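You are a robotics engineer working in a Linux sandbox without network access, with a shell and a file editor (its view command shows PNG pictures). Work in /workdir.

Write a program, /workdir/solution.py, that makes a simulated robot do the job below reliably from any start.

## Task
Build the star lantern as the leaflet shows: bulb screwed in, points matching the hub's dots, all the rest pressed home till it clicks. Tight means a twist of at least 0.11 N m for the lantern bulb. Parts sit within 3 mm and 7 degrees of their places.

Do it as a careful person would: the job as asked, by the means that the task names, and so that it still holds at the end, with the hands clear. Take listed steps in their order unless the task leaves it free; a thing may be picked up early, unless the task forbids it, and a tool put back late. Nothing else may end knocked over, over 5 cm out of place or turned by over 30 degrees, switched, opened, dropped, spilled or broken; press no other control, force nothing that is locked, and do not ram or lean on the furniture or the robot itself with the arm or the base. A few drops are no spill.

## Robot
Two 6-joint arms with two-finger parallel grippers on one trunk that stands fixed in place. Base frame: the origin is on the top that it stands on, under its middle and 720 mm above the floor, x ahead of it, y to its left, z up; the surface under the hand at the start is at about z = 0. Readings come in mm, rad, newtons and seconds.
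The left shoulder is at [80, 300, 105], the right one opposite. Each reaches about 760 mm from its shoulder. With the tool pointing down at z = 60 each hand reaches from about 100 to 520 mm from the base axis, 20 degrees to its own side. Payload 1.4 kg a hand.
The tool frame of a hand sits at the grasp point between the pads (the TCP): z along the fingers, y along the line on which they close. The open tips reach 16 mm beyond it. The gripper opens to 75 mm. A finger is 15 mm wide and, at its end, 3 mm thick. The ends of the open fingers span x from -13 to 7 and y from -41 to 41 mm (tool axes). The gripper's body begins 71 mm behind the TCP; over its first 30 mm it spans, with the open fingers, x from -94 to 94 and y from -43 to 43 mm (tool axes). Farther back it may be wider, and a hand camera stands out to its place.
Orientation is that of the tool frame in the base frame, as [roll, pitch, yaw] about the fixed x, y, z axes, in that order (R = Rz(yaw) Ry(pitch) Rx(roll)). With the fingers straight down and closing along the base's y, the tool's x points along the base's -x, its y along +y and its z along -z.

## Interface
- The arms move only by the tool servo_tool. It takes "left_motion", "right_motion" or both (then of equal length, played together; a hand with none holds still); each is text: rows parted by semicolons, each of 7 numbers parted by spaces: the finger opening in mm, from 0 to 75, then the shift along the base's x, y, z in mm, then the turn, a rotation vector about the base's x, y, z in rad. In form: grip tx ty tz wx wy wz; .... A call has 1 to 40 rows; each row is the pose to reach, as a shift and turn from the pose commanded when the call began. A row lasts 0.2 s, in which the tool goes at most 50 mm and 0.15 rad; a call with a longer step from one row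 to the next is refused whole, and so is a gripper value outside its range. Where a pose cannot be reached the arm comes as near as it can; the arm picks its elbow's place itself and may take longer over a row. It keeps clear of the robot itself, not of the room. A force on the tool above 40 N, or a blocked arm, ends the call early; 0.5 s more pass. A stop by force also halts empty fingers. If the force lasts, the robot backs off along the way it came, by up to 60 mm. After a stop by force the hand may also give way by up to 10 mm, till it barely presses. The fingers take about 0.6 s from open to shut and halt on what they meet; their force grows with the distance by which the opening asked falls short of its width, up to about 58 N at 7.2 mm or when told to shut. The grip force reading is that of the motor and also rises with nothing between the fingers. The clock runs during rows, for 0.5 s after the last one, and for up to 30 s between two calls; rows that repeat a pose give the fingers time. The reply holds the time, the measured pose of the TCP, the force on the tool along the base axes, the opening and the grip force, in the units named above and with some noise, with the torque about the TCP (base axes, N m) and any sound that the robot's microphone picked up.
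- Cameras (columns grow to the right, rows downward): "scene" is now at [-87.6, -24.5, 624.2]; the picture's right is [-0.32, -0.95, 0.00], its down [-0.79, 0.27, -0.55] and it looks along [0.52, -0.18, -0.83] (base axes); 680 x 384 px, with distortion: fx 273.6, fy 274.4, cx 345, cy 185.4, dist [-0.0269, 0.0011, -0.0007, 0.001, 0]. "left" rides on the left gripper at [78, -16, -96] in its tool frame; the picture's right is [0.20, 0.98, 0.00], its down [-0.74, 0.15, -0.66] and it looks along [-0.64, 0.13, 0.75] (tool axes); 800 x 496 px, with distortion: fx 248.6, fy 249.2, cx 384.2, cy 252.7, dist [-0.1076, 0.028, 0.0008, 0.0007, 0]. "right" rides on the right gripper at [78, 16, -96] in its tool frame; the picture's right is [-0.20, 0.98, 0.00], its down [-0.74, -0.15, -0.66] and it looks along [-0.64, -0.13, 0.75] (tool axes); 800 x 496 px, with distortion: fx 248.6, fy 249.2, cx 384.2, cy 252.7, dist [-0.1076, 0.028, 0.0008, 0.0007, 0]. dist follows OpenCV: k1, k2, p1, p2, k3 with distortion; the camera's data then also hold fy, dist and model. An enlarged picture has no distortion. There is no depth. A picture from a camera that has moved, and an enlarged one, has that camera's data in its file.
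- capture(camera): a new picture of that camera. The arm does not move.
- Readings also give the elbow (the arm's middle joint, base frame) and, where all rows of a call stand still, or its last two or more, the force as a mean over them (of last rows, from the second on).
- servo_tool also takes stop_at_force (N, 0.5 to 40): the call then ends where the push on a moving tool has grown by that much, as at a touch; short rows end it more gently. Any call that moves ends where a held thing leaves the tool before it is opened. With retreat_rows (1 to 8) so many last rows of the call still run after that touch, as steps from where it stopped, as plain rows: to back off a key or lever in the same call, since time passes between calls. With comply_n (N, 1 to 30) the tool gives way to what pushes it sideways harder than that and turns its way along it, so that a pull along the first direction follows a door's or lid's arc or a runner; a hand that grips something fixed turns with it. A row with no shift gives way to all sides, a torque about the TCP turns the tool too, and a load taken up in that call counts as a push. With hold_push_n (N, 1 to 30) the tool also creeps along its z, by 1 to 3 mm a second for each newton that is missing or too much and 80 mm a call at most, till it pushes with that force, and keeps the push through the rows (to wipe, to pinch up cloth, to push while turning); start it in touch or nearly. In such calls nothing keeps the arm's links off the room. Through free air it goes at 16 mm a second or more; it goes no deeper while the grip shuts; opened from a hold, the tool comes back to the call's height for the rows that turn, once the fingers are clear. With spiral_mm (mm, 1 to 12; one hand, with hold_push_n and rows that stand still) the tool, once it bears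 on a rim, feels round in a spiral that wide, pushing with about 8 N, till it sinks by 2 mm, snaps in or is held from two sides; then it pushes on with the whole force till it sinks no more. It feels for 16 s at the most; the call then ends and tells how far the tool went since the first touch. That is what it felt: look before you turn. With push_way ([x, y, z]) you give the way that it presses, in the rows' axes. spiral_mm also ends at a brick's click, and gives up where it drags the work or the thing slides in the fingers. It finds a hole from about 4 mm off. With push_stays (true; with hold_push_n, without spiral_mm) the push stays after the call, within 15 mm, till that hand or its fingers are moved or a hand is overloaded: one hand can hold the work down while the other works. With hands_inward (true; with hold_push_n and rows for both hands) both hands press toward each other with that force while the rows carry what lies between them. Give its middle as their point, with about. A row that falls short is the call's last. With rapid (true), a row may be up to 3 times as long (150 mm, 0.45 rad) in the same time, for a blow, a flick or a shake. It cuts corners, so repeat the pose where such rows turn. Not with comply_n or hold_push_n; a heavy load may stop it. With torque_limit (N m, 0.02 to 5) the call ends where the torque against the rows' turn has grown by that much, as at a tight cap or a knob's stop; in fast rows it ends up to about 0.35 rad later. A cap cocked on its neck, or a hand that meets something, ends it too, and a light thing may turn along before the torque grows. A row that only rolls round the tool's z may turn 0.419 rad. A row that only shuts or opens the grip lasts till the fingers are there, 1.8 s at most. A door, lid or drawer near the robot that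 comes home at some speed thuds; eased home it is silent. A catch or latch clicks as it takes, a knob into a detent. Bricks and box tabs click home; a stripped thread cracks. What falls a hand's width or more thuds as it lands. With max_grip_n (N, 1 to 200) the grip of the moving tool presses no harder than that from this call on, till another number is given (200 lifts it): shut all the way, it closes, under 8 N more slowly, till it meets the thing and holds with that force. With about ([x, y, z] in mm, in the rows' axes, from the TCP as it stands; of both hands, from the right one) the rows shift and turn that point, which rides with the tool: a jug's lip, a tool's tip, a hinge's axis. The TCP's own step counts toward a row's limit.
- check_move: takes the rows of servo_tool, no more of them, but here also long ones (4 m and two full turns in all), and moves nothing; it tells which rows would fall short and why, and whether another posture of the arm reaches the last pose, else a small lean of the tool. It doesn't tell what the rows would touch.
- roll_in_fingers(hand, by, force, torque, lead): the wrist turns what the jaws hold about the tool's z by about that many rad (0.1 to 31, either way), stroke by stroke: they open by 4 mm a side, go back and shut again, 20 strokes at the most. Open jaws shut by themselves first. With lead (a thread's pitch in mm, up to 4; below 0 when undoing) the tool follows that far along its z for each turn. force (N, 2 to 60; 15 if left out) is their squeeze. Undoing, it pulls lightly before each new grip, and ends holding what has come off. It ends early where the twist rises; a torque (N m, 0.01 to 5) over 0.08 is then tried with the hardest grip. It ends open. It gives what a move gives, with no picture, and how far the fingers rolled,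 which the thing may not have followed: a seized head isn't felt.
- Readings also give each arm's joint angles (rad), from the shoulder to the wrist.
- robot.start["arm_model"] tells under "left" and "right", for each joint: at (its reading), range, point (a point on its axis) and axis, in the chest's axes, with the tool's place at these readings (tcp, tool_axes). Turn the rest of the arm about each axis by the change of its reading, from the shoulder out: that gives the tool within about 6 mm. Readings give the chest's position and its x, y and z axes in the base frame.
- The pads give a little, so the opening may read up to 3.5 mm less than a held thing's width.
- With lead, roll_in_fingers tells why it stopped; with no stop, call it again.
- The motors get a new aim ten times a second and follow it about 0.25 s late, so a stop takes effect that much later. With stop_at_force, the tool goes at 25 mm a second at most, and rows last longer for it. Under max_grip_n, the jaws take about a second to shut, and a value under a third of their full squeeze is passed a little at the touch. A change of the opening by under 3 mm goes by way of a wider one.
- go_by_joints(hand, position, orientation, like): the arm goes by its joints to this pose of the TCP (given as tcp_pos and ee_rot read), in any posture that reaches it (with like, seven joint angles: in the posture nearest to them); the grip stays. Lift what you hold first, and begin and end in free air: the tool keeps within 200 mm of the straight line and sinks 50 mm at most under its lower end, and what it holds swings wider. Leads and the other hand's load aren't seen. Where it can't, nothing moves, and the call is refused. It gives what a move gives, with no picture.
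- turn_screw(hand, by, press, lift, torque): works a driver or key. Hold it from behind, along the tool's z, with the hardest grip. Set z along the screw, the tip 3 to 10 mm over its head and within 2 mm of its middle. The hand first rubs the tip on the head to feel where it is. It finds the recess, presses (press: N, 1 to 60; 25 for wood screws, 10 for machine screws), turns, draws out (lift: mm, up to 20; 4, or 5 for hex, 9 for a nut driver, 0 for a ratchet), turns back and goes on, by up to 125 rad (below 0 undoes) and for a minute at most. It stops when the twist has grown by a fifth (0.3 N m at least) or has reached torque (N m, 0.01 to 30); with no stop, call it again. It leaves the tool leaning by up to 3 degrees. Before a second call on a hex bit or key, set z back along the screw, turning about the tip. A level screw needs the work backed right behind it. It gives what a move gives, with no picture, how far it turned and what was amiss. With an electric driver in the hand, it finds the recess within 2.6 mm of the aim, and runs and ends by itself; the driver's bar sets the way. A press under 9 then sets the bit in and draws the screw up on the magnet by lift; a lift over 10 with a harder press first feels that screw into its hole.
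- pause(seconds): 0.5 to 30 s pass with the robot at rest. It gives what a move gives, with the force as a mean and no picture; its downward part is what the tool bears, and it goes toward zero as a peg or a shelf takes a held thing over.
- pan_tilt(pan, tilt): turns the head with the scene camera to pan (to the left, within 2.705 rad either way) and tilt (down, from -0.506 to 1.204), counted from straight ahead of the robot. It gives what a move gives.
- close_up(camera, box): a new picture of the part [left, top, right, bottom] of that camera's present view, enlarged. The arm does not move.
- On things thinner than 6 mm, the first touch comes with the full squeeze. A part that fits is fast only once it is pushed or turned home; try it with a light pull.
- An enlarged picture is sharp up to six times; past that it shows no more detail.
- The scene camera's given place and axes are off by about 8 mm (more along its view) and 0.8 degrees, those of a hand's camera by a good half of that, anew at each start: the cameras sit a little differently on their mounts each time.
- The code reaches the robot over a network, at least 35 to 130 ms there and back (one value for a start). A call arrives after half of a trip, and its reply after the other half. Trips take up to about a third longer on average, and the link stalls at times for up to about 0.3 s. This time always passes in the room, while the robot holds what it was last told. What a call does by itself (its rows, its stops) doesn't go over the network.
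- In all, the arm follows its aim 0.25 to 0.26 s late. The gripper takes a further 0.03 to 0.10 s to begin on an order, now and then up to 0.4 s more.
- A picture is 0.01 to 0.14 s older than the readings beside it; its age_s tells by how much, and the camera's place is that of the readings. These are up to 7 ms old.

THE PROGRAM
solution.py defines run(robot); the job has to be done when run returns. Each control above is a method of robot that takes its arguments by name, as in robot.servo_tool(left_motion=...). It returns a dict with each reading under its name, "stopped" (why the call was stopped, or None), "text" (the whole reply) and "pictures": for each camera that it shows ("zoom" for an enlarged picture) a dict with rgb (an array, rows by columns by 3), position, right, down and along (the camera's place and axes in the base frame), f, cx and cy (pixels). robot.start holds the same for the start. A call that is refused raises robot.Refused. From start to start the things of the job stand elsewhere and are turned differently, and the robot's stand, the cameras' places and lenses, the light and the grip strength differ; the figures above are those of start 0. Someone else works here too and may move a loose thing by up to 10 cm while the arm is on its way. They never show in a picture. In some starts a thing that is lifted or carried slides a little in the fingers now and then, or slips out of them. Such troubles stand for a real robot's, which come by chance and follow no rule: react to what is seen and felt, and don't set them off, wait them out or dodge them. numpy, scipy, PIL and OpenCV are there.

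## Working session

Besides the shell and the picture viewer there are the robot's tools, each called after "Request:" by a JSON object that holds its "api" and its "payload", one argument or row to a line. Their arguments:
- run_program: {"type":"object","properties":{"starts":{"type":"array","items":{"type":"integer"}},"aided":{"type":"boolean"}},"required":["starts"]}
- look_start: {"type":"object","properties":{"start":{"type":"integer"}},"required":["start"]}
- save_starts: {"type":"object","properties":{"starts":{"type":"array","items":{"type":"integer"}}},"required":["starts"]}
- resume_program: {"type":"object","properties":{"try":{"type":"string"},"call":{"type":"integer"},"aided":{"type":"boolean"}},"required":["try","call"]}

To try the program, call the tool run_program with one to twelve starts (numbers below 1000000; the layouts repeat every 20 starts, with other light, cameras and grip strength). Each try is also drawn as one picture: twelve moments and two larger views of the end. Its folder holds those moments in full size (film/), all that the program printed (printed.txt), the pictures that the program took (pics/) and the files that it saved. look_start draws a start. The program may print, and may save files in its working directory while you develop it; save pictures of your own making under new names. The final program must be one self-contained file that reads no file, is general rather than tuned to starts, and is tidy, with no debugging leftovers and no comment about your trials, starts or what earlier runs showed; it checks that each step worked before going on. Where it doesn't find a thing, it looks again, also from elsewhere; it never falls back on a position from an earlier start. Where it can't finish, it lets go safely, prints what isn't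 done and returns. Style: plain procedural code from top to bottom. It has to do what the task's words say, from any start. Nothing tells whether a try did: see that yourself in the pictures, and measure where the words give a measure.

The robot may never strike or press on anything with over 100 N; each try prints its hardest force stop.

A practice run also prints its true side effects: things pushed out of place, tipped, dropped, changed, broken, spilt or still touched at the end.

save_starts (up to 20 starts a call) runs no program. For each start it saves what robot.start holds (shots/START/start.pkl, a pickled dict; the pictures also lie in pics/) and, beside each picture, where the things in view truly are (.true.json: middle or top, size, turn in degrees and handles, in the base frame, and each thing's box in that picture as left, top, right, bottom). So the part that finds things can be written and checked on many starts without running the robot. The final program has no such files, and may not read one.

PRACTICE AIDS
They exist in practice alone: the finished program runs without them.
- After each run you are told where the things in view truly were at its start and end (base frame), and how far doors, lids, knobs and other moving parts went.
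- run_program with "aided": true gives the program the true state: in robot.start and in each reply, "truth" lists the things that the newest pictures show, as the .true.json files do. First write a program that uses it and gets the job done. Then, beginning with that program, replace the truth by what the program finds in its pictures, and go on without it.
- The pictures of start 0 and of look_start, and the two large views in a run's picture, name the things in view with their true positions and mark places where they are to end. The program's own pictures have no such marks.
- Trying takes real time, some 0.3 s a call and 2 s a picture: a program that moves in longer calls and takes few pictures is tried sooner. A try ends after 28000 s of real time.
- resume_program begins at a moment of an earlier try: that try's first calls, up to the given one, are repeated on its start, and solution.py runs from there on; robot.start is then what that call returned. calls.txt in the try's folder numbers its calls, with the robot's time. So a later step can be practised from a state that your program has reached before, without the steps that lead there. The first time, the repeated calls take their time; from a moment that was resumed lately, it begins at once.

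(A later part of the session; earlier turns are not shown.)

```bash
cd /workdir/dev; cat e_find.py hooks.py; cat rep.sh seg.sh m.py ov.py lv.py
```

```text
from d_arm import *
# ---------------------------------------------------------------- finding things

KEY_COLOUR = {"hub": WHITE, "dome": WHITE, "ring": GOLD, "red point": RED, "green point": GREEN, "yellow point": GOLD,
              "tassel": PINK, "loop": GOLD, "battery": BLUE, "bulb": WHITE}
BLOB_SIZE = {"hub": 36, "dome": 26, "ring": 32, "red point": 17, "green point": 17, "yellow point": 17, "tassel": 9,
             "loop": 8, "battery": 5, "bulb": 7}
WAYS = {kind: ways_to_lie(kind) for kind in MESH}


def middle_of(kind, pose):
    return apply(pose, MIDDLE[kind])


def ground_at(job, place, margin=0):
    local = apply(inv(hub_pose(job["cal"])), place)
    return BOARD_TOP * (((abs(local[..., 0] - 2) < 160 + margin) & (abs(local[..., 1]) < 380 + margin)) | (not job["hub_found"]))


def height_over_ground(job, kind, pose):
    """How high a part seems to float. Near the board's edge it gets the benefit of the doubt."""
    points = apply(pose, MESH[kind]["points"])
    least, most = [(points[:, 2] - ground_at(job, points, margin)).min() - on_stand(job, kind, middle_of(kind, pose)) for margin in (5, -5)]
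    return float(np.clip(0, least, most))


def settled(job, part):
    """A loose part's pose without the few mm by which the camera saw it above or under the ground."""
    return shift(z=-np.clip(height_over_ground(job, part["kind"], part["pose"]), -10, 5)) @ part["pose"]


def unspun(kind, old, pose):
    """A new pose of a part, without the turn about its own axis that a fit may have given a round one."""
    pose = pose.copy()
    if kind in ROUND and angle(old[:3, 2], pose[:3, 2]) < 45:
        pose[:3, :3] = frame(turn=turn_between(old[:3, 2], pose[:3, 2]))[:3, :3] @ old[:3, :3]
    return pose


def on_stand(job, kind, place):
    return 16.0 * (kind == "loop" and norm(apply(inv(hub_pose(job["cal"])), place)[:2] - [-107, -330]) < 30)


def placed_meshes(job, but=None):
    """Meshes and poses (base frame) of the hub and of the known parts that no hand holds."""
    things = [(MESH[part["kind"]], pose_of(job, part)) for part in job["parts"] if part is not but and part["state"] != "held"]
    return things + [(HUB, hub_pose(job["cal"]))] * job["hub_found"]


def pose_of(job, part):
    """A loose part's pose is kept in the base frame, a held one's in the tool's and a mounted one's in the hub's."""
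    if part["state"] == "held":
        return tool(job, part["hand"]) @ part["pose"]
    return hub_pose(job["cal"]) @ part["pose"] if part["state"] == "mounted" else part["pose"]


def robot_cover(job, view):
    """What hides things in a view: a hand camera's own fingers, or the arms in the head's picture."""
    if view["camera"] != "scene":
        return [(finger_mesh(gap(job, view["camera"])), tool(job, view["camera"]))]
    links = []
    for hand in HANDS:
        T = read_pose(job["reading"], hand)
        chain = [shoulder(hand) * [1, 1, 0], shoulder(hand), np.array(job["reading"][hand + "_elbow"]), apply(T, -WRIST_TO_TOOL),
                 apply(T, [-44, 0, -60])]
        links += [(lathe([(0, -20), (32, -10), (32, norm(b - a) + 10), (0, norm(b - a) + 20)], DARK, n=8), frame(a, turn_between(UP, b - a)))
                  for a, b in zip(chain, chain[1:])]
    return links


def refit(view, mesh, pose, mm, degrees, covers=(), reaches=(14, 7, 4), axes=np.eye(4), about=(0, 0, 0), prior=None):
    """Fits a mesh, beginning at a pose (base frame). mm and degrees tell how far its point `about` may be off that pose,
    or off the prior, along the axes."""
    to_camera = inv(view["pose"])
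    prior = pose if prior is None else prior
    R = axes[:3, :3].T @ prior[:3, :3]
    A = np.block([[R, R @ np.cross(np.eye(3), about).T], [np.zeros((3, 3)), R]])
    T, quality, known = fit_pose(view, mesh, to_camera @ pose, A.T @ spread(mm, degrees) @ A, reaches,
                                 [(other, to_camera @ U) for other, U in covers], to_camera @ prior)
    dbg_fit(view, mesh, T, covers, quality)
    return view["pose"] @ T, quality, known


def match(view, kind, poses, reach, covers=(), level=True):
    """Slides the part's coloured outline, in each of the poses, over the picture by up to reach mm.
    Gives scores and poses, the best first. With level the poses keep their height, else their distance."""
    local = apply(inv(view["pose"]), middle_of(kind, poses[0]))
    if local[2] < 20:
        return []
    step, half = RADIUS[kind] / 26, 34
    pad = math.ceil(reach / step)
    aim = frame(turn=turn_between([0, 0, 1], local))
    f = norm(local) / step
    small, wide = [dict(f=f, centre=np.full(2, n - 0.5), size=np.full(2, 2 * n)) for n in (half, half + pad)]
    grid = np.arange(2 * (half + pad)) - (half + pad - 0.5)
    path = pixels(view, apply(aim, np.stack([*np.meshgrid(grid, grid), np.full((len(grid),) * 2, f)], -1))).astype(np.float32)
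    to_camera = inv(view["pose"] @ aim)
    seen = ((path >= 0) & (path < view["size"])).all(-1)
    for other, U in covers:
        seen &= paint(wide, other, to_camera @ U, 1) == 0
    mesh = MESH[kind]
    if "point" in kind:
        mesh = dict(mesh, colour=np.full(len(mesh["colour"]), KEY_COLOUR[kind]))
    maps = {colour: np.where(seen, read_at(view["maps"][colour], path), np.float32(0.3))
            for colour in np.unique(mesh["colour"]) if colour not in (DARK, METAL)}
    results = []
    for pose in poses:
        labels = paint(small, mesh, to_camera @ pose, 1)
        rim = (cv2.dilate(labels, np.ones((7, 7), np.uint8)) > 0) & (labels == 0)
        areas = {colour: max(1, np.count_nonzero(labels == colour)) for colour in maps}
        total = sum(area ** 0.7 for area in areas.values())
        score = sum(cv2.matchTemplate(maps[colour], ((labels == colour) / area - rim / max(1, rim.sum())).astype(np.float32),
                                      cv2.TM_CCORR) * area ** 0.7 / total for colour, area in areas.items())
        row, column = np.unravel_index(score.argmax(), score.shape)
        middle, eye = middle_of(kind, pose), view["pose"][:3, 3]
        ray = apply(inv(to_camera), apply(to_camera, middle) + np.array([column - pad, row - pad, 0]) * step) - eye
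        if level and ray[2] < -1:
            ray *= (middle[2] - eye[2]) / ray[2]
        results.append((float(score.max()), shift(*(eye + ray - middle)) @ pose))
    return sorted(results, key=lambda result: -result[0])


def laid_at(job, kind, place):
    """For each attitude, the poses in which a part may lie at a place."""
    base = shift(place[0], place[1], ground_at(job, place) + on_stand(job, kind, place))
    return [[base @ way for way in ways] for ways in WAYS[kind]]


def fit_resting(job, view, kind, pose, covers, reaches=(14, 7, 4), lateral=8.0):
    """Fits a part that rests on the table or the board, and settles it there along the line of sight."""
    upright = kind in ("bulb", "battery", "tassel") and abs(pose[2, 0 if kind == "tassel" else 2]) > 0.9
    degrees = (1.5, 1.5, 20) if upright or kind == "hub" else (8, 8, 20)
    axes = np.eye(4)
    if kind == "tassel" and not upright:
        axes, degrees = spin("z", yaw_of(pose)), (25, 5, 20)
    pose, quality, known = refit(view, EDGES[kind], pose, (lateral, lateral, 2.5), degrees, covers, reaches, axes, MIDDLE[kind])
    ray = middle_of(kind, pose) - view["pose"][:3, 3]
    drop = np.clip(height_over_ground(job, kind, pose), -30, 30)
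    if view["camera"] != "scene":
        drop *= 0.5 * math.exp(-(drop / 8) ** 2)
    return shift(*ray * drop / max(-ray[2], 0.3 * norm(ray))) @ pose, quality, known


def recognise(job, view, kind, place, reach, but=None):
    """Looks for a part that lies anyhow within reach of a place. Gives how sure that is, and the pose."""
    covers = robot_cover(job, view)
    expected = [[but["pose"]]] if but and norm(middle_of(kind, but["pose"]) - place) < 1 else []
    groups = [match(view, kind, poses, reach, covers) for poses in laid_at(job, kind, place)]
    if not all(groups):
        return 0.0, None
    top, found = max((group[0] for group in groups), key=lambda guess: guess[0])
    found = middle_of(kind, found)
    if abs(ground_at(job, found) - ground_at(job, place)) > 1:
        groups += [match(view, kind, poses, 15, covers) for poses in laid_at(job, kind, found)]
    pixel = view["f"] / norm(np.asarray(place) - view["pose"][:3, 3])
    reaches = [int(np.clip(pixel * RADIUS[kind] * share, least, 30)) for share, least in ((0.2, 6), (0.1, 5), (0.03, 4))]
    near = [(mesh, U) for mesh, U in placed_meshes(job, but) if 25 < norm(U[:3, 3] - place) < 120]
    best = 0.0, None
    for group in [match(view, kind, poses, reach, covers) for poses in expected] + groups:
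        for score, pose in group[:4 if kind == "hub" else 2]:
            if score > max(0.3, top - 0.2, group[0][0] - 0.1) and norm(middle_of(kind, pose) - found) < 25:
                pose, quality, _ = fit_resting(job, view, kind, pose, covers + near, reaches)
                score = max([0.0] + [score for score, _ in match(view, kind, [pose], 1, covers)])
                sure = math.sqrt(quality * score) - 0.04 * (kind in ROUND and pose[2, 2] < 0.5)
                dbg_note("   guess", kind, "score %.2f quality %.2f sure %.2f" % (score, quality, sure), middle_of(kind, pose).round(1), pose[2, :3].round(2))
                if sure > best[0]:
                    best = sure, pose
    return best


def likely_places(job, view, kind, but=None):
    """Where the picture has unexplained patches of the part's colour and size."""
    spacing = max(2.0, BLOB_SIZE[kind] / 4)
    xs, ys = np.meshgrid(np.arange(-40, 780, spacing), np.arange(-800, 800, spacing), indexing="ij")
    grid = np.stack([xs, ys, np.full(xs.shape, 6 + MIDDLE[kind][2])], -1)
    local = apply(inv(view["pose"]), grid)
    taken = np.zeros(view["size"][::-1], np.uint8)
    for mesh, U in placed_meshes(job, but) + robot_cover(job, view) + [(LEAFLET_SHEET, hub_pose(job["cal"]))] * job["hub_found"]:
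        paint(view, mesh, inv(view["pose"]) @ U, 1, taken)
    colour = view["maps"][KEY_COLOUR[kind]] * (cv2.dilate(taken, np.ones((5, 5), np.uint8)) == 0)
    path = pixels(view, local)
    inside = ((path >= 0) & (path < view["size"])).all(-1) & (local[..., 2] > 20)
    top = read_at(colour, path) * inside
    near, far = [cv2.GaussianBlur(top, (0, 0), k * BLOB_SIZE[kind] / spacing) for k in (0.7, 1.6)]
    strength = near - far
    peaks = (strength >= cv2.dilate(strength, np.ones((7, 7)))) & (strength > 0.12)
    return [place for place in grid[peaks][np.argsort(-strength[peaks])] if open_ground(job, place)][:8]


def open_ground(job, place):
    """Whether a part can lie at this place."""
    x, y, _ = apply(inv(hub_pose(job["cal"])), place)
    taken = x > FAR_WALL or abs(y) > SIDE_WALL or any(x0 + 8 < x and y0 + 8 < y < y1 - 8 for x0, y0, y1 in (LEAFLET, SHIRT))
    return not (job["hub_found"] and taken) and 55 < min(math.dist(place[:2], shoulder(hand)[:2]) for hand in HANDS) < 700


def missing(job, kind):
    return sum(step == kind for step, _ in STEPS) - sum(part["kind"] == kind for part in job["parts"])


def doubles(job, kind, place, but=None):
    """The known parts of a kind that lie so near a place that a part seen there is taken to be one of them."""
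    return [part for part in job["parts"] if part is not but and part["kind"] == kind and part["state"] != "held" and
            norm(middle_of(kind, pose_of(job, part)) - place) < np.clip(0.8 * RADIUS[kind], 22, 35)]


def find_in(job, view, kind, but=None):
    """Parts of a kind in a view that are not known yet, each checked in an enlarged picture."""
    guesses = [match(view, kind, sum(laid_at(job, kind, place), [])[::3 if kind == "tassel" else 1], 0.5 * RADIUS[kind] + 5,
                     robot_cover(job, view)) for place in likely_places(job, view, kind, but)]
    for score, pose in sorted((guess[0] for guess in guesses if guess), key=lambda guess: -guess[0])[:4]:
        place = middle_of(kind, pose)
        mirage = any(sort == kind and norm(other - place) < 15 for sort, other in job["mirages"])
        if score < 0.4 or doubles(job, kind, place, but) or (mirage and norm(place - view["pose"][:3, 3]) > 300):
            continue
        close = look(job, view["camera"], place, RADIUS[kind] + 15)
        sure, pose = recognise(job, close, kind, place, 12, but) if close else (0, None)
        if sure > 0.5 and open_ground(job, middle_of(kind, pose)) and not doubles(job, kind, middle_of(kind, pose), but):
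            yield pose


def take_stock(job, view):
    for kind in KEY_COLOUR:
        if view and missing(job, kind) > 0:
            for pose in find_in(job, view, kind):
                job["parts"].append(dict(kind=kind, pose=pose, state="loose"))
                if not missing(job, kind):
                    break
import os, pickle, time, traceback
np.set_printoptions(suppress=True, linewidth=200)
DBG = dict(n=0, calls=0, view=None, im=None, t0=time.time(), views=[], job=None, truth=None)
STD = ("time", "stops so far", "left_", "right_", "left joints allow", "right joints allow", "chest", "head pan", "truth")
def dbg_note(*a):
    job = DBG["job"]
    with open("log.txt", "a") as f:
        print("[%d %.0fs p%d]" % (DBG["calls"], job["reading"]["time"] if job else 0, DBG["n"]), *a, file=f)
def dbg_reading(job, reading):
    DBG["job"] = job
    if "left_ft_force" not in reading:
        if "heard" in reading["text"]: dbg_note("TEXT(zoom)", reading["text"][:400])
        return
    extra = [l for l in reading["text"].splitlines() if l.strip() and not l.startswith(STD)]
    if extra or reading.get("stopped"):
        dbg_note("TEXT", reading.get("stopped"), " | ".join(extra)[:400], reading["left_ft_force"], reading["right_ft_force"])
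def dbg_flush():
    if DBG["im"] is not None:
        os.makedirs("ov", exist_ok=True)
        im = DBG["im"]
        if DBG["last"] is not None:
            for mesh, T, covers, q in DBG["last"].values():
                L = outline(DBG["view"], mesh, T, covers, count=300)
                for u in pixels(DBG["view"], apply(T, L["spots"])):
                    cv2.circle(im, tuple(int(round(v * 8)) for v in u), 8, (255, 255, 0) if q > .4 else (0, 0, 255), -1, cv2.LINE_AA, 3)
        cv2.imwrite("ov/%03d.jpg" % DBG["n"], im, [cv2.IMWRITE_JPEG_QUALITY, 85])
        DBG["im"] = None
def dbg_view(job, view, picture):
    dbg_flush()
    DBG.update(job=job, n=DBG["n"] + 1, view=view, im=view["rgb"][..., ::-1].copy(), last={})
    DBG["views"].append(dict({k: v for k, v in view.items() if k not in ("rgb", "tone", "maps")}, n=DBG["n"], calls=DBG["calls"], truth=DBG["truth"], state=pickle.dumps(dbg_state(job))))
def dbg_skip(picture):
    DBG["views"].append(dict(n=-1, camera="scene")); dbg_note("SWAY")
def dbg_state(job):
    return {k: ({a: b for a, b in v.items() if a not in ("pictures", "arm_model", "truth")} if k == "reading" else v) for k, v in job.items() if k != "robot"}
def dbg_fit(view, mesh, T, covers, quality):
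    if view is DBG["view"]:
        key = len(mesh["points"])
        if key not in DBG["last"] or DBG["last"][key][3] < quality:
            DBG["last"][key] = mesh, T, [(m, inv(view["pose"]) @ U) for m, U in covers], quality
def dbg_save():
    pickle.dump(DBG["views"], open("views.pkl", "wb"))
def dbg_checkpoint(job, tag):
    dbg_note("CHECKPOINT", tag, "real %.0f" % (time.time() - DBG["t0"]))
    pickle.dump(dict(dbg_state(job), lens={c: dict(p, rgb=np.zeros(p["rgb"].shape[:2] + (0,), np.uint8)) for c, p in job["robot"].start["pictures"].items()}), open("state_%d.pkl" % DBG["calls"], "wb"))
    dbg_save()
class Counting:
    def __init__(s, robot):
        s._r = robot; s.start = robot.start; s.Refused = robot.Refused
    def __getattr__(s, name):
        def call(**k):
            DBG["calls"] += 1
            r = getattr(s._r, name)(**k)
            if "truth" in r: DBG["truth"] = r["truth"]
            return r
        return call
NAME = {'red star point':'red point','yellow star point':'yellow point','green star point':'green point','lantern bulb':'bulb','short battery':'battery','locking ring':'ring','lantern dome':'dome','tassel':'tassel','hanging loop':'loop'}
def tbulb():
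    t = [t for t in DBG["truth"] or [] if "bulb" in t["name"]]
    return (t[0]["centre"], t[0]["yaw"], t[0]["tilt"]) if t else None
def dbg_state_of(job, part, tag, *more):
    kind = part["kind"]
    off, turn = off_seat(job, part)
    way = more[0] if more else true_seat(job, part)[:3, 0]
    dbg_note("  >>", kind, tag, np.array([off @ way, off @ np.cross(UP, way), off[2] - JOINT[kind][0]]).round(1), turn.round(1), *(np.round(m, 2) for m in more))
def dbg_stock(job):
    for part in job["parts"]:
        dbg_note("STOCK", part["kind"], middle_of(part["kind"], pose_of(job, part)).round(), pose_of(job, part)[2, :3].round(2))
    dbg_note("MISSING", [k for k in KEY_COLOUR if missing(job, k) > 0])
_prepare = prepare
def prepare(job):
    r = _prepare(job); dbg_stock(job); return r
_fit_step = fit_step
def fit_step(job, kind, seat):
    dbg_checkpoint(job, kind)
    t = job["reading"]["time"]
    ok = _fit_step(job, kind, seat)
    dbg_note("STEP", kind, ok, "%.0fs" % (job["reading"]["time"] - t))
    if not ok: print("FAILED", kind)
    return ok or kind == "tassel"
_run = run
def run(robot):
    try:
        robot = Counting(robot)
        (dev_run if "dev_run" in globals() else _run)(robot)
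    except Exception:
        dbg_note(traceback.format_exc()); print(traceback.format_exc()[-600:])
    dbg_flush(); dbg_save(); dbg_note("END real %.0f" % (time.time() - DBG["t0"]))
#!/bin/bash
# rep.sh RUN : one line per start
for d in /workdir/runs/$1_start*; do echo "== $(basename $d) $(grep -E 'END' $d/log.txt | cut -c1-60) $(grep MISSING $d/log.txt | cut -d']' -f1,2 | cut -c1-80)"; awk '/PLAN/{p++} /LOST/{l++} /touch/{t++} /STEP/{printf "%s%s:%s/p%d/t%d%s ", substr($5,1,4), ($0 ~ /False/ ? "-FAIL" : ""), $NF, p, t, (l? "/LOST" l : ""); p=0;t=0;l=0} /Traceback/{printf "CRASH "} END{print ""}' $d/log.txt; done
#!/bin/bash
# seg.sh RUN_start STEPNO(1-13) [pattern to drop] [lines]
awk -v n=$2 '/CHECKPOINT/ && !/hover/{k++} k==n' /workdir/runs/$1/log.txt | grep -vE "${3:-guess|moved|held|star |carrier}" | cut -c1-${5:-150} | head -${4:-40}
import sys,cv2,numpy as np,glob
# m.py RUN_start:n,n,n ...   4 per row
out=[]
for a in sys.argv[1:]:
    run,ns=a.split(':')
    for n in ns.split(','):
        for k in (range(int(n.split('-')[0]),int(n.split('-')[1])+1) if '-' in n else [int(n)]):
            i=cv2.imread('/workdir/runs/%s/ov/%03d.jpg'%(run,k)); i=cv2.resize(i,(375,233),interpolation=cv2.INTER_AREA); cv2.putText(i,run[9:]+':%d'%k,(4,18),0,.55,(0,255,255),2); out.append(i)
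c=min(4,len(out))
while len(out)%c: out.append(out[0]*0)
cv2.imwrite('/workdir/pics/a.png',np.vstack([np.hstack(out[i:i+c]) for i in range(0,len(out),c)]))
import sys,glob,cv2,numpy as np
# ov.py run n n n-n ...  -> pics/a.png
run=glob.glob('/workdir/runs/*'+sys.argv[1])[-1] if '/' not in sys.argv[1] else sys.argv[1]
ns=[]
for a in sys.argv[2:]:
    if '-' in a: x,y=map(int,a.split('-')); ns+=range(x,y+1)
    else: ns.append(int(a))
ims=[]
for n in ns:
    i=cv2.imread('%s/ov/%03d.jpg'%(run,n))
    if i is None: continue
    i=cv2.resize(i,None,fx=min(800/i.shape[1],499/i.shape[0]),fy=min(800/i.shape[1],499/i.shape[0])); i=cv2.copyMakeBorder(i,0,500-i.shape[0],0,800-i.shape[1],0); cv2.putText(i,str(n),(4,28),0,1,(0,255,255),2); ims.append(i)
cols=1 if len(ims)==1 else 2 if len(ims)<=4 else 3 if len(ims)<=9 else 4
while len(ims)%cols: ims.append(ims[0]*0)
m=np.vstack([np.hstack(ims[i:i+cols]) for i in range(0,len(ims),cols)]); s=min(1,1500/m.shape[1])
cv2.imwrite('/workdir/pics/a.png',cv2.resize(m,None,fx=s,fy=s,interpolation=cv2.INTER_AREA))
import pickle,glob,builtins
for n in 'dbg_fit dbg_reading dbg_view dbg_state_of dbg_checkpoint dbg_skip'.split(): setattr(builtins,n,lambda *a:None)
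builtins.dbg_note=lambda *a:print('   ',*a)
from h_main import *
from dbg import draw,sheet
np.set_printoptions(suppress=True,linewidth=200,precision=2)
def views(run):
    d=glob.glob('/workdir/runs/*'+run)[-1]; V=pickle.load(open(d+'/views.pkl','rb')); V=[v for i,v in enumerate(V) if not (i>2 and all(u['n']<0 for u in V[i-3:i+1]))]; F=sorted(glob.glob(d+'/pics/*zoom*.png'),key=lambda f:int(f.split('/')[-1].split('_')[0]))
    for v,f in zip(V,F): v['file']=f
    if len(F)!=len(V): print('pics',len(F),'views',len(V),[(v.get('calls'),v.get('file','')[-14:]) for v in V[:3]+V[60:63]])
    return {v['n']:v for v in V}
def load(v):
    rgb=cv2.imread(v['file'])[...,::-1].copy()
    return pickle.loads(v['state']),dict(v,**make_view(dict(rgb=rgb,f=v['f'],cx=v['centre'][0],cy=v['centre'][1])))
```

```bash
cd /workdir/dev; cat f_plan.py
```

```text
from e_find import *
# ---------------------------------------------------------------- grasps

def finger_back(z):
    return np.interp(z, [-71, -58, -40, -12, 16], [-88, -75, -51, -26.5, -5])


def fan(kind, centre, width, depth, floor, pitches, steepest, axes=np.eye(4), leans=(), cost=0.0, slack=8, aside=0.0, axis=None):
    """Grasps that close on one pair of faces, or across a round axis, pitched about the closing line. The tips pass the
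    centre by depth. Those pitched by steepest at most may mount the part, and keep above floor. Grasps with the same
    key hold the part alike; the part follows a lean, and the shift aside, as the pads close. They open by slack a side."""
    grasps = []
    for side in (0,) if kind in ROUND else (0, 180):
        for pitch in pitches:
            hold = shift(*centre) @ axes @ spin("z", side) @ spin("y", pitch) @ DOWN @ shift(-1, 0, depth - 16)
            final = abs(pitch) <= steepest
            if final:
                hold = shift(z=max(0.0, floor - apply(hold, [[-5, 0, 16], [7, 0, 16]])[:, 2].min())) @ hold
            x, y, z = apply(inv(hold), MESH[kind]["points"]).T
            if ((abs(y) - width / 2 > 1.5) & (abs(y) - width / 2 < slack + 6) & (z < 15.7) & (x < 8) & (x > finger_back(z))).any():
                continue
            for turn in range(0, 360, 15) if kind in ROUND else [0]:
                for lean in (0, *leans, *(-lean for lean in leans)):
                    pose = spin("z", turn) @ hold
                    grasps.append(dict(key=(width, round(math.degrees(turn_of(axes).sum())), side, pitch), hold=pose, width=width,
                                       final=final, lean=lean, slack=slack, axis=UP if kind in ROUND else axis,
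                                       tool=shift(aside) @ turned(pose, axes[:3, 0] * math.radians(lean), centre),
                                       centre=apply(inv(pose), centre), cost=cost + (lean / 8) ** 2))
    return grasps


def eye_grasps(kind, pitches, cost):
    """Grasps on the square eye with one finger over its stem. Their pitch rolls the part about its length."""
    return [grasp for pitch in pitches
            for grasp in fan(kind, (0, 0, 5), 13.7, 0.7 - abs(pitch) / 28, 0, [pitch], 36, spin("z", 90), cost=cost, slack=5, aside=-2)]


def skirt_grasps():
    """Grasps round the tassel's skirt, which serve to move and to roll it."""
    return [grasp for roll in range(-165, 181, 15)
            for grasp in fan("tassel", (48, 0, -4.3), 22.4, 3.5, 0, (0, -25, 25, -50, 50), -1, spin("x", roll), axis=np.eye(3)[0])]


def point_grasps(kind):
    """Grasps across the broad end and, to fetch a point from afar, across the flanks with the fingers toward that end."""
    flanks = [grasp for width, pitches in ((35, (0, -12)), (32, (-24, -33, -40)))
              for grasp in fan(kind, (52, 0, 10), width, 4.5, 0, pitches, -1, leans=(8, 15), cost=4) if grasp["key"][2] == 180]
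    return fan(kind, (5.5, 0, 10), 54, 4.5, 5.5, (0, -12, 12, -24, 24, -33, 33, -40, 40), 25, leans=(6, 12)) + flanks


GRASPS = {kind: point_grasps(kind) for kind in ("red point", "yellow point", "green point")}
GRASPS["bulb"] = fan("bulb", (0, 0, 21), 18, 5, 14, (0, -15, 15, -30, 30, -50, 50, -90, 90, -70, 70), 50)
GRASPS["battery"] = fan("battery", (0, 0, 22), 12, 4, 16, (0, -15, 15, -30, 30, -50, 50, -90, 90, -70, 70), 50)
GRASPS["ring"] = fan("ring", (0, 0, 13), 71.2, 6, 6, (0, -15, 15, -30, 30), 30)
GRASPS["dome"] = fan("dome", (0, 0, 51.5), 17.4, 4.5, 47, (0, -15, 15, -30, 30), 30)
GRASPS["loop"] = (fan("loop", (0, 0, 6.5), 13.7, 2.5, 3.8, (0, -15, 15, -30, 30), 30, leans=(8,)) +
                  eye_grasps("loop", (0, -15, 15, -30, 30), 12))
GRASPS["tassel"] = (fan("tassel", (0, 0, 6.5), 13.7, 2.5, 3.4, range(-36, 37, 12), 36, leans=(8, 16)) +
                    eye_grasps("tassel", range(-54, 55, 9), 4) + skirt_grasps())
TOOLS = {kind: np.array([grasp["tool"] for grasp in grasps]) for kind, grasps in GRASPS.items()}

# ---------------------------------------------------------------- room to move

CELL, CORNER, TALL = 2.0, np.array([-400.0, -1000.0]), 2000.0
FOLDED = np.array([0.0, -0.25, 1.75, 1.35, math.pi / 2, 0.0])
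GIRTH = np.array([[58 * math.cos(a), 58 * math.sin(a), 0] for a in np.arange(8) * math.pi / 4] + [[0, 0, -58]])
LANTERN = join(*(moved(MESH[kind], seat) for kind, seat in STEPS))


@functools.lru_cache(maxsize=None)
def gripper_points(hand, width, opening, margin):
    """Points on the gripper, grown by a margin, and in the space that its fingers sweep between two openings."""
    def span(a, b, step):
        return np.linspace(a, b, 2 + int((b - a) / step))

    points = []
    for z in (16, 11, 5, -3, -12, -22, -33, -45, -58):
        more = margin + 0.04 * (16 - z)
        thick = np.interp(z, [-58, -40, -12, 16], [27, 16.9, 6.3, 2.2])
        points += [(x, s * y, z) for x in span(finger_back(z) - more, 7 + more, 9) for s in (-1, 1)
                   for y in span(width / 2 + 1, opening / 2 + thick + more, 9)]
    more = margin + 1
    side = max(43, opening / 2 + 27) + more
    points += [(x, y, z) for x in span(-94 - more, 10 + more, 15) for y in span(-side, side, 15) for z in (-71 + more, -105)]
    points += [(x, 16 * MIRROR[hand] + y, z) for x, z in ((35, -90), (62, -100), (78, -93), (94 + more, -82 + more), (112 + more, -100), (80, -135))
               for y in (-25 - more, 0, 25 + more)]
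    points += [(-44 + 45 * math.cos(a), 45 * math.sin(a), z) for a in np.arange(8) * math.pi / 4 for z in (-130, -200)]
    return np.array(points)


def arm_points(hand, q):
    """Points round the elbow, the forearm and the wrist."""
    bends = np.array([q[1], q[1] + q[2] - ELBOW_BEND, q[1] + q[2] + q[3]])
    links = np.array([UPPER_ARM, FOREARM, WRIST_LINK])
    elbow, forearm_end, wrist = np.c_[20 + np.cumsum(links * np.sin(bends)), np.zeros(3), np.cumsum(links * np.cos(bends))]
    chain = np.array([elbow, (elbow + forearm_end) / 2, forearm_end, wrist])
    return apply(shift(*shoulder(hand)) @ spin("z", math.degrees(q[0])), (chain[:, None] + GIRTH).reshape(-1, 3))


def height_map(job, hand, but=None, more=()):
    """The height of whatever a hand has to keep above, cell by cell."""
    H = hub_pose(job["cal"])
    patches = []
    for mesh, U in placed_meshes(job, but) + [(BOARD, H), *more]:
        corners = apply(U, mesh["points"])[mesh["quads"]]
        patches += zip(corners[:, :, 2].max(1), corners)

    def block(x0, x1, y0, y1, top, T=H):
        patches.append((top, apply(T, [[x0, y0, 0], [x1, y0, 0], [x1, y1, 0], [x0, y1, 0]])))

    def column(T, r, top):
        patches.append((top, apply(T, [[r * math.cos(a), r * math.sin(a), 0] for a in np.arange(12) * math.pi / 6])))

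    for k in range(20):
        block(LEAFLET[0] + 4.8 * k, FAR_WALL, *LEAFLET[1:], 13.3 * (k + 1))
    for inset, top in ((0, 25), (25, 50), (50, 75)):
        block(SHIRT[0] + inset, FAR_WALL, SHIRT[1] + inset / 2, SHIRT[2] - inset / 2, top)
    block(FAR_WALL, 1500, -1500, 1500, TALL)
    block(-1500, 1500, -1500, -SIDE_WALL, TALL)
    block(-1500, 1500, SIDE_WALL + 100, 1500, TALL)
    column(shift(5), 66, 40)
    column(shift(-5), 50, TALL)
    for arm in HANDS:
        at = shift(*shoulder(arm))
        block(-36, 36, -101, 101, 6, at)
        column(at, 45, 150)
        if arm != hand and "parking" in job[arm]:
            block(-110, 300, -85, 85, TALL, at @ spin("z", math.degrees(job[arm]["parking"][0])))
    heights = np.zeros((1000, 700), np.float32)
    for top, corners in sorted(patches, key=lambda patch: patch[0]):
        cv2.fillConvexPoly(heights, np.round((corners[:, :2] - CORNER) / CELL * 8).astype(np.int32), float(top), shift=3)
    return heights


def clearance(heights, points):
    column, row = np.clip(np.round((points[:, :2] - CORNER) / CELL).astype(int), 0, [699, 999]).T
    return float((points[:, 2] - heights[row, column]).min())


def off_upper_arm(hand, q, points):
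    """The least distance of points from the arm's own upper link."""
    out = np.array([math.cos(q[0]), math.sin(q[0]), 0])
    along = out * math.sin(q[1]) + [0, 0, math.cos(q[1])]
    relative = points - shoulder(hand) - 20 * out
    return float(np.linalg.norm(relative - np.clip(relative @ along, 0, UPPER_ARM)[:, None] * along, axis=1).min())


def reach_costs(job, hand, poses, widths):
    """How awkward it is for an arm to bring its fingers to each pose, round things of these widths (without end where
    it can't), and the poses, raised a little where the tips would touch the ground."""
    lean = np.degrees(np.arccos(np.clip(-poses[:, 2, 2], -1, 1)))
    tips = np.stack([poses[:, :3] @ [x, 0, 16, 1] + s * (widths[:, None] / 2 + 5) * poses[:, :3, 1] for x in (-5, 7) for s in (-1, 1)])
    lift = np.maximum(0.0, 1.5 - (tips[..., 2] - ground_at(job, tips)).min(0))
    poses = poses.copy()
    poses[:, 2, 3] += lift
    room = np.minimum(*(joint_room(true_joints(hand, shift(z=z) @ poses, job["cal"])) + z / 1000 for z in (0, 30)))
    costs = 4 * np.maximum(0.0, 1 - room / 0.3) + 4 * np.maximum(0.0, 1 - room / 0.12) + 0.5 * lift ** 2 + lean / 30 + (lean / 30) ** 2
    for arm, U in job["failures"]:
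        costs += 5 * (arm == hand) * (np.linalg.norm((U - poses)[:, :3] * [40, 40, 40, 1], axis=(1, 2)) < 25)
    return np.where((lean < 75) & (lift < 4) & (room > 0.05), costs, np.inf), poses


def room_cost(job, hand, T, grasp, heights):
    """What it costs that the gripper is hemmed in at T, and how wide it may open there."""
    q = true_joints(hand, T, job["cal"])
    if clearance(heights, arm_points(hand, q)) > 0:
        for cost, slack, margin in ((0, 8, 5), (1.5, 5, 2.5), (4, 3, 1)):
            opening = min(75.0, grasp["width"] + 2 * min(slack, grasp["slack"]))
            points = apply(T, gripper_points(hand, grasp["width"], opening, margin))
            if clearance(heights, points) > 0 and off_upper_arm(hand, q, points) > 36:
                return cost, opening
    return math.inf, None


def best_grasps(job, kind, pose, maps, mounting=False):
    """For each hand and way to hold the part at this pose: the cheapest grasp."""
    table = {}
    grasps = GRASPS[kind]
    own = np.array([math.inf if mounting and (grasp["lean"] or not grasp["final"]) else grasp["cost"] for grasp in grasps])
    for hand in HANDS:
        costs, goals = reach_costs(job, hand, pose @ TOOLS[kind], np.array([grasp["width"] for grasp in grasps]))
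        costs += own
        for i in np.argsort(costs)[:np.isfinite(costs).sum()]:
            key = hand, grasps[i]["key"]
            best = table[key]["cost"] if key in table else math.inf
            if costs[i] < best:
                more, opening = room_cost(job, hand, goals[i], grasps[i], maps[hand])
                if costs[i] + more < best:
                    table[key] = dict(grasps[i], hand=hand, cost=costs[i] + more, goal=goals[i], opening=opening, part=pose)
    return table


def resting_places(job, part):
    """Poses on free, flat spots beside the lantern where a part may be put down to be taken anew."""
    kind = part["kind"]
    heights = np.minimum(*(height_map(job, hand, part, [(LANTERN, hub_pose(job["cal"]))]) for hand in HANDS))
    free = []
    reach = int((min(RADIUS[kind], 45) + 18) / CELL)
    for x in range(170, 540, 20):
        for y in range(-500, 501, 20):
            column, row = ((np.array([x, y]) - CORNER) / CELL).astype(int)
            patch = heights[row - reach:row + reach, column - reach:column + reach]
            if np.ptp(patch) < 1 and patch.max() < 10:
                free.append((x, y, float(patch.max())))
    spots = []
    for wish in ((300, 0), (200, 0), (400, 0), (300, -130), (300, 130), (380, -300), (380, 300), (480, -150), (480, 150), (330, -480)):
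        left = [spot for spot in free if all(math.dist(spot, other) > 50 for other in spots)]
        spots += [min(left, key=lambda spot: math.dist(spot[:2], wish))] if left else []
    attitudes = [] if kind == "bulb" else [np.eye(4)]
    if kind in ("bulb", "battery") and part["pose"][2, 2] < 0.5:
        attitudes.append(spin("y", 90))
    if kind == "tassel":
        roll = math.degrees(math.atan2(part["pose"][2, 1], part["pose"][2, 2]))
        attitudes = [spin("y", -5) @ spin("x", math.copysign(step, roll)) for step in (0, 14, 63, 125) if step < abs(roll) + 10]
    poses = [shift(*spot) @ spin("z", yaw) @ resting(kind, attitude) for spot in spots for attitude in attitudes
             for yaw in ([0] if kind in ROUND and attitude[2, 2] > 0.5 else range(0, 360, 30))]
    return [pose for pose in poses if norm((pose - part["pose"])[:3, 3]) > 30 or norm(turn_of(pose @ inv(part["pose"]))) > 0.45]


def plan(job, part, seat, aside=False):
    """The next grasp on a loose part, and where to take the part: to its seat or, if no one grasp serves for both or it
    is only to be put aside, to a resting place on the way. None if there is no way."""
    kind = part["kind"]
    maps = {hand: height_map(job, hand, part) for hand in HANDS}
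    picks = best_grasps(job, kind, settled(job, part), maps)
    direct = {key: (put["cost"], put, True) for key, put in best_grasps(job, kind, hub_pose(job["cal"]) @ seat, maps, True).items()}
    by_rest = {}

    def cheapest(table, *onwards):
        return min(((table[key]["cost"] + onward[key][0], key, onward[key]) for onward in onwards for key in table if key in onward),
                   default=(math.inf, None, None), key=lambda way: way[0])

    if picks and (aside or cheapest(picks, direct)[0] > 8):
        tables = [best_grasps(job, kind, pose, maps) for pose in resting_places(job, part)]
        for table in tables * 3:
            rest = min(cheapest(table, direct, by_rest)[0], 100 if aside else math.inf) + 5
            for key, put in table.items():
                if not put["lean"] and put["cost"] + rest < by_rest.get(key, [math.inf])[0]:
                    by_rest[key] = put["cost"] + rest, put, False
    cost, key, onward = cheapest(picks, by_rest, {} if aside else direct)
    return key and dict(cost=cost, part=part, pick=picks[key], put=onward[1], mounts=onward[2])


def in_the_way(job, part, kind, seat):
    """Whether a loose part lies so near a seat that it would hinder the work there or be shut in."""
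    footprint = np.ones((500, 500), np.uint8)
    for corners in apply(seat, MESH[kind]["points"])[MESH[kind]["quads"]]:
        cv2.fillConvexPoly(footprint, np.round(corners[:, :2] + 250).astype(np.int32), 0)
    points = apply(inv(hub_pose(job["cal"])) @ part["pose"], MESH[part["kind"]]["points"])
    column, row = np.clip(np.round(points[:, :2] + 250).astype(int), 0, 499).T
    return cv2.distanceTransform(footprint, cv2.DIST_L2, 3)[row, column].min() < 10


def raised(job, hand, T, height):
    """T lifted by as much of the height as the arm can reach."""
    for lift in np.linspace(height, 0, 8):
        if joint_room(true_joints(hand, shift(z=lift) @ T, job["cal"])) > 0.03:
            break
    return shift(z=lift) @ T


def route(job, hand, goal, heights, load=np.zeros((0, 3))):
    """Joint angles along a free way to the goal (joint angles): straight, or higher up, or by the folded posture."""
    cal, start = job["cal"], joints(job, hand)
    opening = 5.0 * math.ceil(max(gap(job, hand), job[hand]["grip"]) / 5)

    def above(q, height):
        T = true_tool(hand, q, cal)
        top = raised(job, hand, T, max(0.0, height - T[2, 3]))[2, 3] - T[2, 3]
        return [q] + [true_joints(hand, shift(z=z) @ T, cal) for z in np.linspace(0, top, 5)[1:] if top > 1]

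    def off_trunk(q):
        return np.r_[MIRROR[hand] * min(MIRROR[hand] * q[0], 0.8), q[1:]]

    def worst(path, margin):
        points = np.vstack([gripper_points(hand, opening, opening, margin), load])
        fine = np.vstack([np.linspace(a, b, 2 + int(np.abs(b - a).max() / 0.05)) for a, b in zip(path, path[1:])])
        return min(clearance(heights, np.vstack([apply(true_tool(hand, q, cal), points), arm_points(hand, q)])) for q in fine)

    for margin, least in ((10, -1), (1, min(0.0, worst([start, start], 1)) - 1)):
        ways = []
        for height, detour in ((0, 0), (90, 0), (115, 0), (145, 0), (115, 1), (145, 1), (115, 2), (145, 2), (180, 0), (180, 2)):
            up, down = above(start, height), above(goal, height)[::-1]
            a, b = off_trunk(up[-1]), off_trunk(down[0])
            between = [[], [a, b], [a, np.r_[a[0], FOLDED[1:5], a[5]], np.r_[b[0], FOLDED[1:5], b[5]], b]][detour]
            ways.append((worst([up[-1], *between, down[0]], margin) + 0.1 * detour, up[1:] + between + down))
            if ways[-1][0] > 12:
                break
        room, path = max(ways, key=lambda way: way[0])
        if room > least:
            return path
    return None


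def choose_parking(job, hand):
    """The folded posture, swung as far outward as the room allows."""
    heights = height_map(job, hand)
    for swing in np.arange(1.2, -0.5, -0.1):
        q = FOLDED + [-MIRROR[hand] * swing, 0, 0, 0, 0, 0]
        if clearance(heights, apply(tool_at(hand, q), gripper_points(hand, 75, 75, 40))) > 0:
            break
    return q
```

```bash
cd /workdir/dev; ./rep.sh 020; ./seg.sh 020_start9 3 'guess|moved|carrier' 90
```

```text
== 020_start10 [742 1030s p253] END real 2134 [97 130s p54] MISSING [
bulb:166s/p1/t1 batt:28s/p1/t1 batt:35s/p1/t1 red:39s/p1/t1 yell:34s/p1/t1 yell:74s/p3/t1 gree:29s/p1/t1 gree:55s/p2/t1 ring:35s/p1/t1 dome:31s/p1/t1 tass:42s/p1/t1 tass:243s/p9/t1 loop:84s/p4/t1 
== 020_start12 [608 821s p200] END real 1765 [58 62s p39] MISSING [
bulb:171s/p1/t1 batt:32s/p1/t1 batt:41s/p1/t1 red:31s/p1/t1 yell:72s/p2/t1 yell:41s/p1/t1 gree:34s/p1/t1 gree:84s/p3/t1 ring:43s/p2/t1 dome:34s/p1/t1 tass:71s/p2/t1 tass:73s/p3/t1 loop:27s/p1/t1 
== 020_start14 [123 140s p67] END real 349 [92 101s p55] MISSING [
bulb-FAIL:35s/p2/t1 
== 020_start15 [623 824s p210] END real 1752 [110 130s p64] MISSING [
bulb:162s/p1/t1 batt:32s/p1/t1 batt:43s/p1/t1 red:66s/p2/t1 yell:38s/p1/t1 yell:66s/p2/t1 gree:39s/p1/t1 gree:71s/p2/t1 ring:28s/p1/t1 dome:45s/p2/t1 tass:28s/p1/t1 tass:43s/p1/t1 loop:29s/p1/t1 
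== 020_start17 [340 302s p225] END real 789 [115 134s p65] MISSING [
bulb-FAIL:169s/p1/t1 
== 020_start18 [607 826s p193] END real 1841 [73 77s p46] MISSING [
bulb:174s/p1/t1 batt:33s/p1/t1 batt:33s/p1/t1 red:67s/p1/t3 yell:33s/p1/t1 yell:41s/p1/t1 gree:37s/p1/t1 gree:129s/p5/t1 ring:30s/p1/t1 dome:33s/p1/t1 tass:46s/p1/t1 tass:51s/p1/t1 loop:39s/p1/t1 
== 020_start19 [731 998s p242] END real 2256 [60 62s p42] MISSING [
bulb:176s/p1/t1 batt:50s/p1/t2 batt:36s/p2/t1 red:58s/p2/t1 yell:38s/p1/t1 yell:41s/p1/t1 gree:42s/p1/t1 gree:67s/p2/t1 ring:30s/p1/t1 dome:35s/p1/t1 tass:146s/p1/t6 tass:184s/p8/t1 loop:31s/p1/t1 
== 020_start21 [799 1073s p251] END real 2124 [69 75s p41] MISSING [
bulb:165s/p1/t1 batt:38s/p1/t1 batt:36s/p1/t1 red:202s/p16/t1 yell:83s/p3/t1/LOST1 yell:95s/p3/t2 gree:34s/p1/t1 gree:94s/p3/t1 ring:31s/p1/t1 dome:35s/p1/t1 tass:43s/p1/t1 tass:110s/p3/t1 loop:29s/p1/t1 
== 020_start26 [125 143s p78] END real 354 [115 123s p73] MISSING [
bulb-FAIL:15s/p4/t0 
== 020_start28 [719 1012s p255] END real 2226 [119 150s p66] MISSING [
bulb:207s/p1/t3 batt:34s/p1/t1 batt:47s/p1/t2 red:42s/p1/t1 yell:34s/p1/t1 yell:72s/p2/t1 gree:59s/p1/t2 gree:74s/p2/t1 ring:30s/p1/t1 dome:34s/p1/t1 tass:36s/p1/t1 tass:150s/p3/t6/LOST1 loop:40s/p2/t1 
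== 020_start36 [646 824s p205] END real 1752 [58 63s p35] MISSING [
bulb:160s/p1/t1 batt:33s/p1/t1 batt:159s/p8/t1 red:66s/p2/t1 yell:37s/p1/t1 yell:44s/p1/t1 gree:37s/p1/t1 gree:70s/p3/t1 ring:28s/p1/t1 dome:30s/p1/t1 tass:31s/p2/t1 tass:33s/p1/t1 loop:28s/p1/t1 
== 020_start9 [794 953s p353] END real 1845 [95 106s p54] MISSING [
bulb:180s/p2/t1 batt:30s/p1/t1 batt-FAIL:633s/p20/t7 
[226 317s p84] CHECKPOINT battery real 676
[226 317s p84] PLAN battery right (12, 0, 0, 0) 0 1.5 True [ 374. -185.   14.] [0. 0. 1.]
[228 322s p85] seen from above battery [-1.6 -5.2  0.2] [-2.1  2.1 -0. ] 0.11551379532609009 0
[231 324s p86] approach 16 quality 0.64 off [-2.7 -0.2 -3. ]
[233 326s p87] approach 0 quality 0.59 off [-1.2  0.   1.3]
[234 327s p87] gripped battery 10.9 27.5
[236 329s p88] held battery 0.66 [-0.7 -1.4 -1.9] [-0.4  0.7  0.4]
[238 332s p89] held battery 0.85 [ 0. -0. -0.] [ 0.  0. -0.]
[238 332s p89] star 0.65 [0.3 0.2 0.1] [-0.1 -0.2 -0. ]
[238 332s p89] CHECKPOINT hover battery real 705
[240 334s p90] held battery 0.61 [ 0. -0. -0.] [-0.  0. -0.]
[240 334s p90] star 0.59 [-0.8 -0.4  1.2] [-0.4  0.2 -0. ]
[244 338s p91] held battery 0.64 [ 0. -0. -0.] [-0.  0. -0.]
[244 338s p91] star 0.55 [-0.6  0.7  1. ] [-0.4  0.2  0.1]
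[244 338s p91]   >> battery touch [-1.7  1.7 -3.9] [-11.9   0.3  -0. ] [ 0.02  1.   -0.  ] 12
[246 342s p92] held battery 0.74 [ 0.  0. -0.] [0. 0. 0.]
[246 342s p92] star 0.50 [-0.2 -0.7  1. ] [-0.5  0.2 -0.2]
[246 342s p92]   >> battery felt in [ 5.3  0.9 -5. ] [ 0.9 -0.3  0. ]
[249 345s p93] held battery 0.63 [ 0. -0. -0.] [0. 0. 0.]
[249 345s p93] star 0.55 [0.1 0.4 2. ] [-0.4  0.  -0.1]
[253 349s p94] held battery 0.65 [-0.  0.  0.] [ 0. -0.  0.]
[253 349s p94] star 0.52 [0.  0.5 1.1] [-0.5  0.2 -0. ]
[253 349s p94]   >> battery touch [-1.6 -0.  -3.3] [-8.5 -8.4  0.1] [-0.69  0.72 -0.  ] 12
[255 353s p95] held battery 0.68 [ 0.  0. -0.] [-0. -0. -0.]
[255 353s p95] star 0.50 [ 0.3 -0.5  0.4] [-0.4  0.1 -0.1]
[255 353s p95]   >> battery felt in [ 1.7  6.6 -4.7] [-0.   1.2 -0. ]
[257 355s p96] held battery 0.70 [ 0.3  0.  -0.5] [-0.5 -0.1 -0.2]
[259 356s p97] held battery 0.69 [ 0. -0. -0.] [-0.  0.  0.]
[259 356s p97] star 0.59 [-1.1 -0.3  0.4] [-0.4  0.2  0.2]
[262 360s p98] held battery 0.73 [ 0. -0. -0.] [ 0. -0. -0.]
[262 360s p98] star 0.54 [-0.1 -0.5  0.4] [-0.2  0.2 -0. ]
[262 360s p98]   >> battery touch [-2.9  0.7 -4.9] [-9.   8.9 -0. ] [0.72 0.69 0.  ] 12
[264 364s p99] held battery 0.77 [ 0. -0. -0.] [-0. -0. -0.]
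[264 364s p99] star 0.51 [ 0.6 -0.1  0.5] [-0.2  0.2 -0.3]
[264 364s p99]   >> battery felt in [ 0.6  0.  -4.3] [-0.1 -0.5  0. ]
[265 366s p99]   >> battery press 3 clicks 0 [ 0.9  0.1 -5.8] [-0.1 -0.5  0. ]
[266 367s p99]   >> battery press 7 clicks 0 [ 1.3  0.2 -6.3] [ 0.  -0.4  0. ]
[267 368s p99]   >> battery press 12 clicks 0 [ 1.6  0.3 -7.7] [ 0.  -0.1  0. ]
[268 370s p99]   >> battery press 18 clicks 0 [  2.7   1.5 -13.9] [ 0.1  0.5 -0. ]
[269 371s p99]   >> battery press 26 clicks 0 [  2.2   3.4 -15.2] [-0.  1. -0.]
[272 374s p100] held battery 0.70 [ 1.2  0.4 -8.8] [ 0.7  0.6 -0.1]
[272 374s p100] star 0.56 [-0.7  0.1  1.3] [-0.5  0.3  0.1]
[276 378s p101] held battery 0.77 [-0. -0. -0.] [-0.  0.  0.]
[276 378s p101] star 0.54 [ 0.3 -0.3  1.3] [-0.3  0.1 -0.3]
[276 378s p101]   >> battery touch [-1.8  0.7 -1.3] [-12.1   0.4  -0. ] [ 0.02  1.   -0.  ] 12
[278 382s p102] held battery 0.75 [-0. -0. -0.] [ 0. -0.  0.]
[278 382s p102] star 0.49 [ 0.2  0.8 -0.2] [-0.3  0.2 -0.4]
[278 382s p102]   >> battery felt in [-0.2 -0.6 -1.3] [ 0.1 -0.3  0. ]
[280 387s p103] held battery 0.75 [-0. -0. -0.] [0. 0. 0.]
[280 387s p103] star 0.51 [-0.2  1.7  0.6] [-0.2  0.1 -0.1]
[280 387s p103]   >> battery wiggled [ 0.  -0.6 -1.3] [ 0.  -0.1  0. ]
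[282 389s p104] held battery 0.75 [-0. -0. -0.] [0. 0. 0.]
[282 389s p104] star 0.50 [-2.   1.9  0.9] [-0.2  0.3  0. ]
[284 390s p105] held battery 0.72 [-0.  0. -0.] [-0.  0. -0.]
[284 390s p105] star 0.51 [ 1.6 -0.6  0.9] [-0.6 -0.1 -0.3]
[284 390s p105] socket [-0.2  0.2] [8.6 1.8]
[286 392s p106] held battery 0.73 [-0.5 -0.   0.6] [-0.5  5.2  0.1]
[288 393s p107] held battery 0.74 [-0. -0. -0.] [0. 0. 0.]
[288 393s p107] star 0.53 [0.2 0.6 1.9] [-0.4 -0.  -0.1]
[292 397s p108] held battery 0.78 [ 0. -0. -0.] [ 0. -0. -0.]
[292 397s p108] star 0.48 [ 0.3 -0.3  0.5] [-0.5  0.1 -0.3]
[292 397s p108]   >> battery touch [-1.8  2.6 -1. ] [-8.7 -8.3  0.1] [-0.69  0.72 -0.  ] 12
[294 401s p109] held battery 0.81 [-0. -0. -0.] [-0.  0.  0.]
[294 401s p109] star 0.49 [-0.3  0.2 -0.3] [-0.1  0.2 -0. ]
[294 401s p109]   >> battery felt in [-1.6  1.7 -1.4] [-0.4 -0.2  0. ]
[296 406s p110] held battery 0.78 [ 0. -0. -0.] [-0.  0.  0.]
[296 406s p110] star 0.51 [-0.6  1.8  0.3] [-0.1  0.1  0.1]
[296 406s p110]   >> battery wiggled [-0.9  0.2 -1.3] [ 0. -0.  0.]
[298 407s p111] held battery 0.69 [-0.  0. -0.] [ 0.  0. -0.]
[298 407s p111] star 0.49 [-3.1  2.   0.6] [-0.3  0.6  0.2]
[300 409s p112] held battery 0.78 [-0. -0. -0.] [-0.  0.  0.]
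[300 409s p112] star 0.50 [ 1.4 -0.1  0.5] [-0.4 -0.  -0.2]
[300 409s p112] socket [-5.6 -2.2] [3.  0.3]
[303 412s p113] held battery 0.76 [ 0. -0. -0.] [-0. -0.  0.]
[303 412s p113] star 0.54 [-1.4  0.2  1.1] [-0.6  0.3  0.2]
[307 415s p114] held battery 0.77 [-0. -0. -0.] [ 0.  0. -0.]
[307 415s p114] star 0.50 [-0.9  0.7  1.4] [-0.4  0.1  0.3]
[307 415s p114]   >> battery touch [-2.1 -2.  -1.1] [-8.4  8.5 -0.1] [0.72 0.69 0.  ] 12
[309 420s p115] held battery 0.80 [ 0.  0. -0.] [ 0. -0.  0.]
[309 420s p115] star 0.50 [0.2 0.4 0. ] [-0.2  0.3 -0.3]
[309 420s p115]   >> battery felt in [-0.2 -3.4 -1.4] [-0.2 -0.7  0. ]
[311 424s p116] held battery 0.79 [ 0. -0.  0.] [-0. -0.  0.]
[311 424s p116] star 0.51 [-0.5  1.9  0.7] [-0.2  0.1  0.1]
[311 424s p116]   >> battery wiggled [-1.3 -2.3 -1.3] [-0.2 -0.2  0. ]
[313 426s p117] held battery 0.78 [-0. -0. -0.] [-0. -0. -0.]
[313 426s p117] star 0.50 [-2.3  1.9  1.1] [-0.1  0.4  0.2]
[315 427s p118] held battery 0.66 [-0. -0.  0.] [-0. -0. -0.]
[315 427s p118] star 0.45 [ 1.4 -0.4  0.7] [-0.8 -0.3 -0.4]
[315 427s p118] socket [ 1.7 -1.2] [ 9.5 -0.9]
[317 429s p119] held battery 0.75 [-0.3 -0.   0.3] [-0.1 -0.1  0. ]
```

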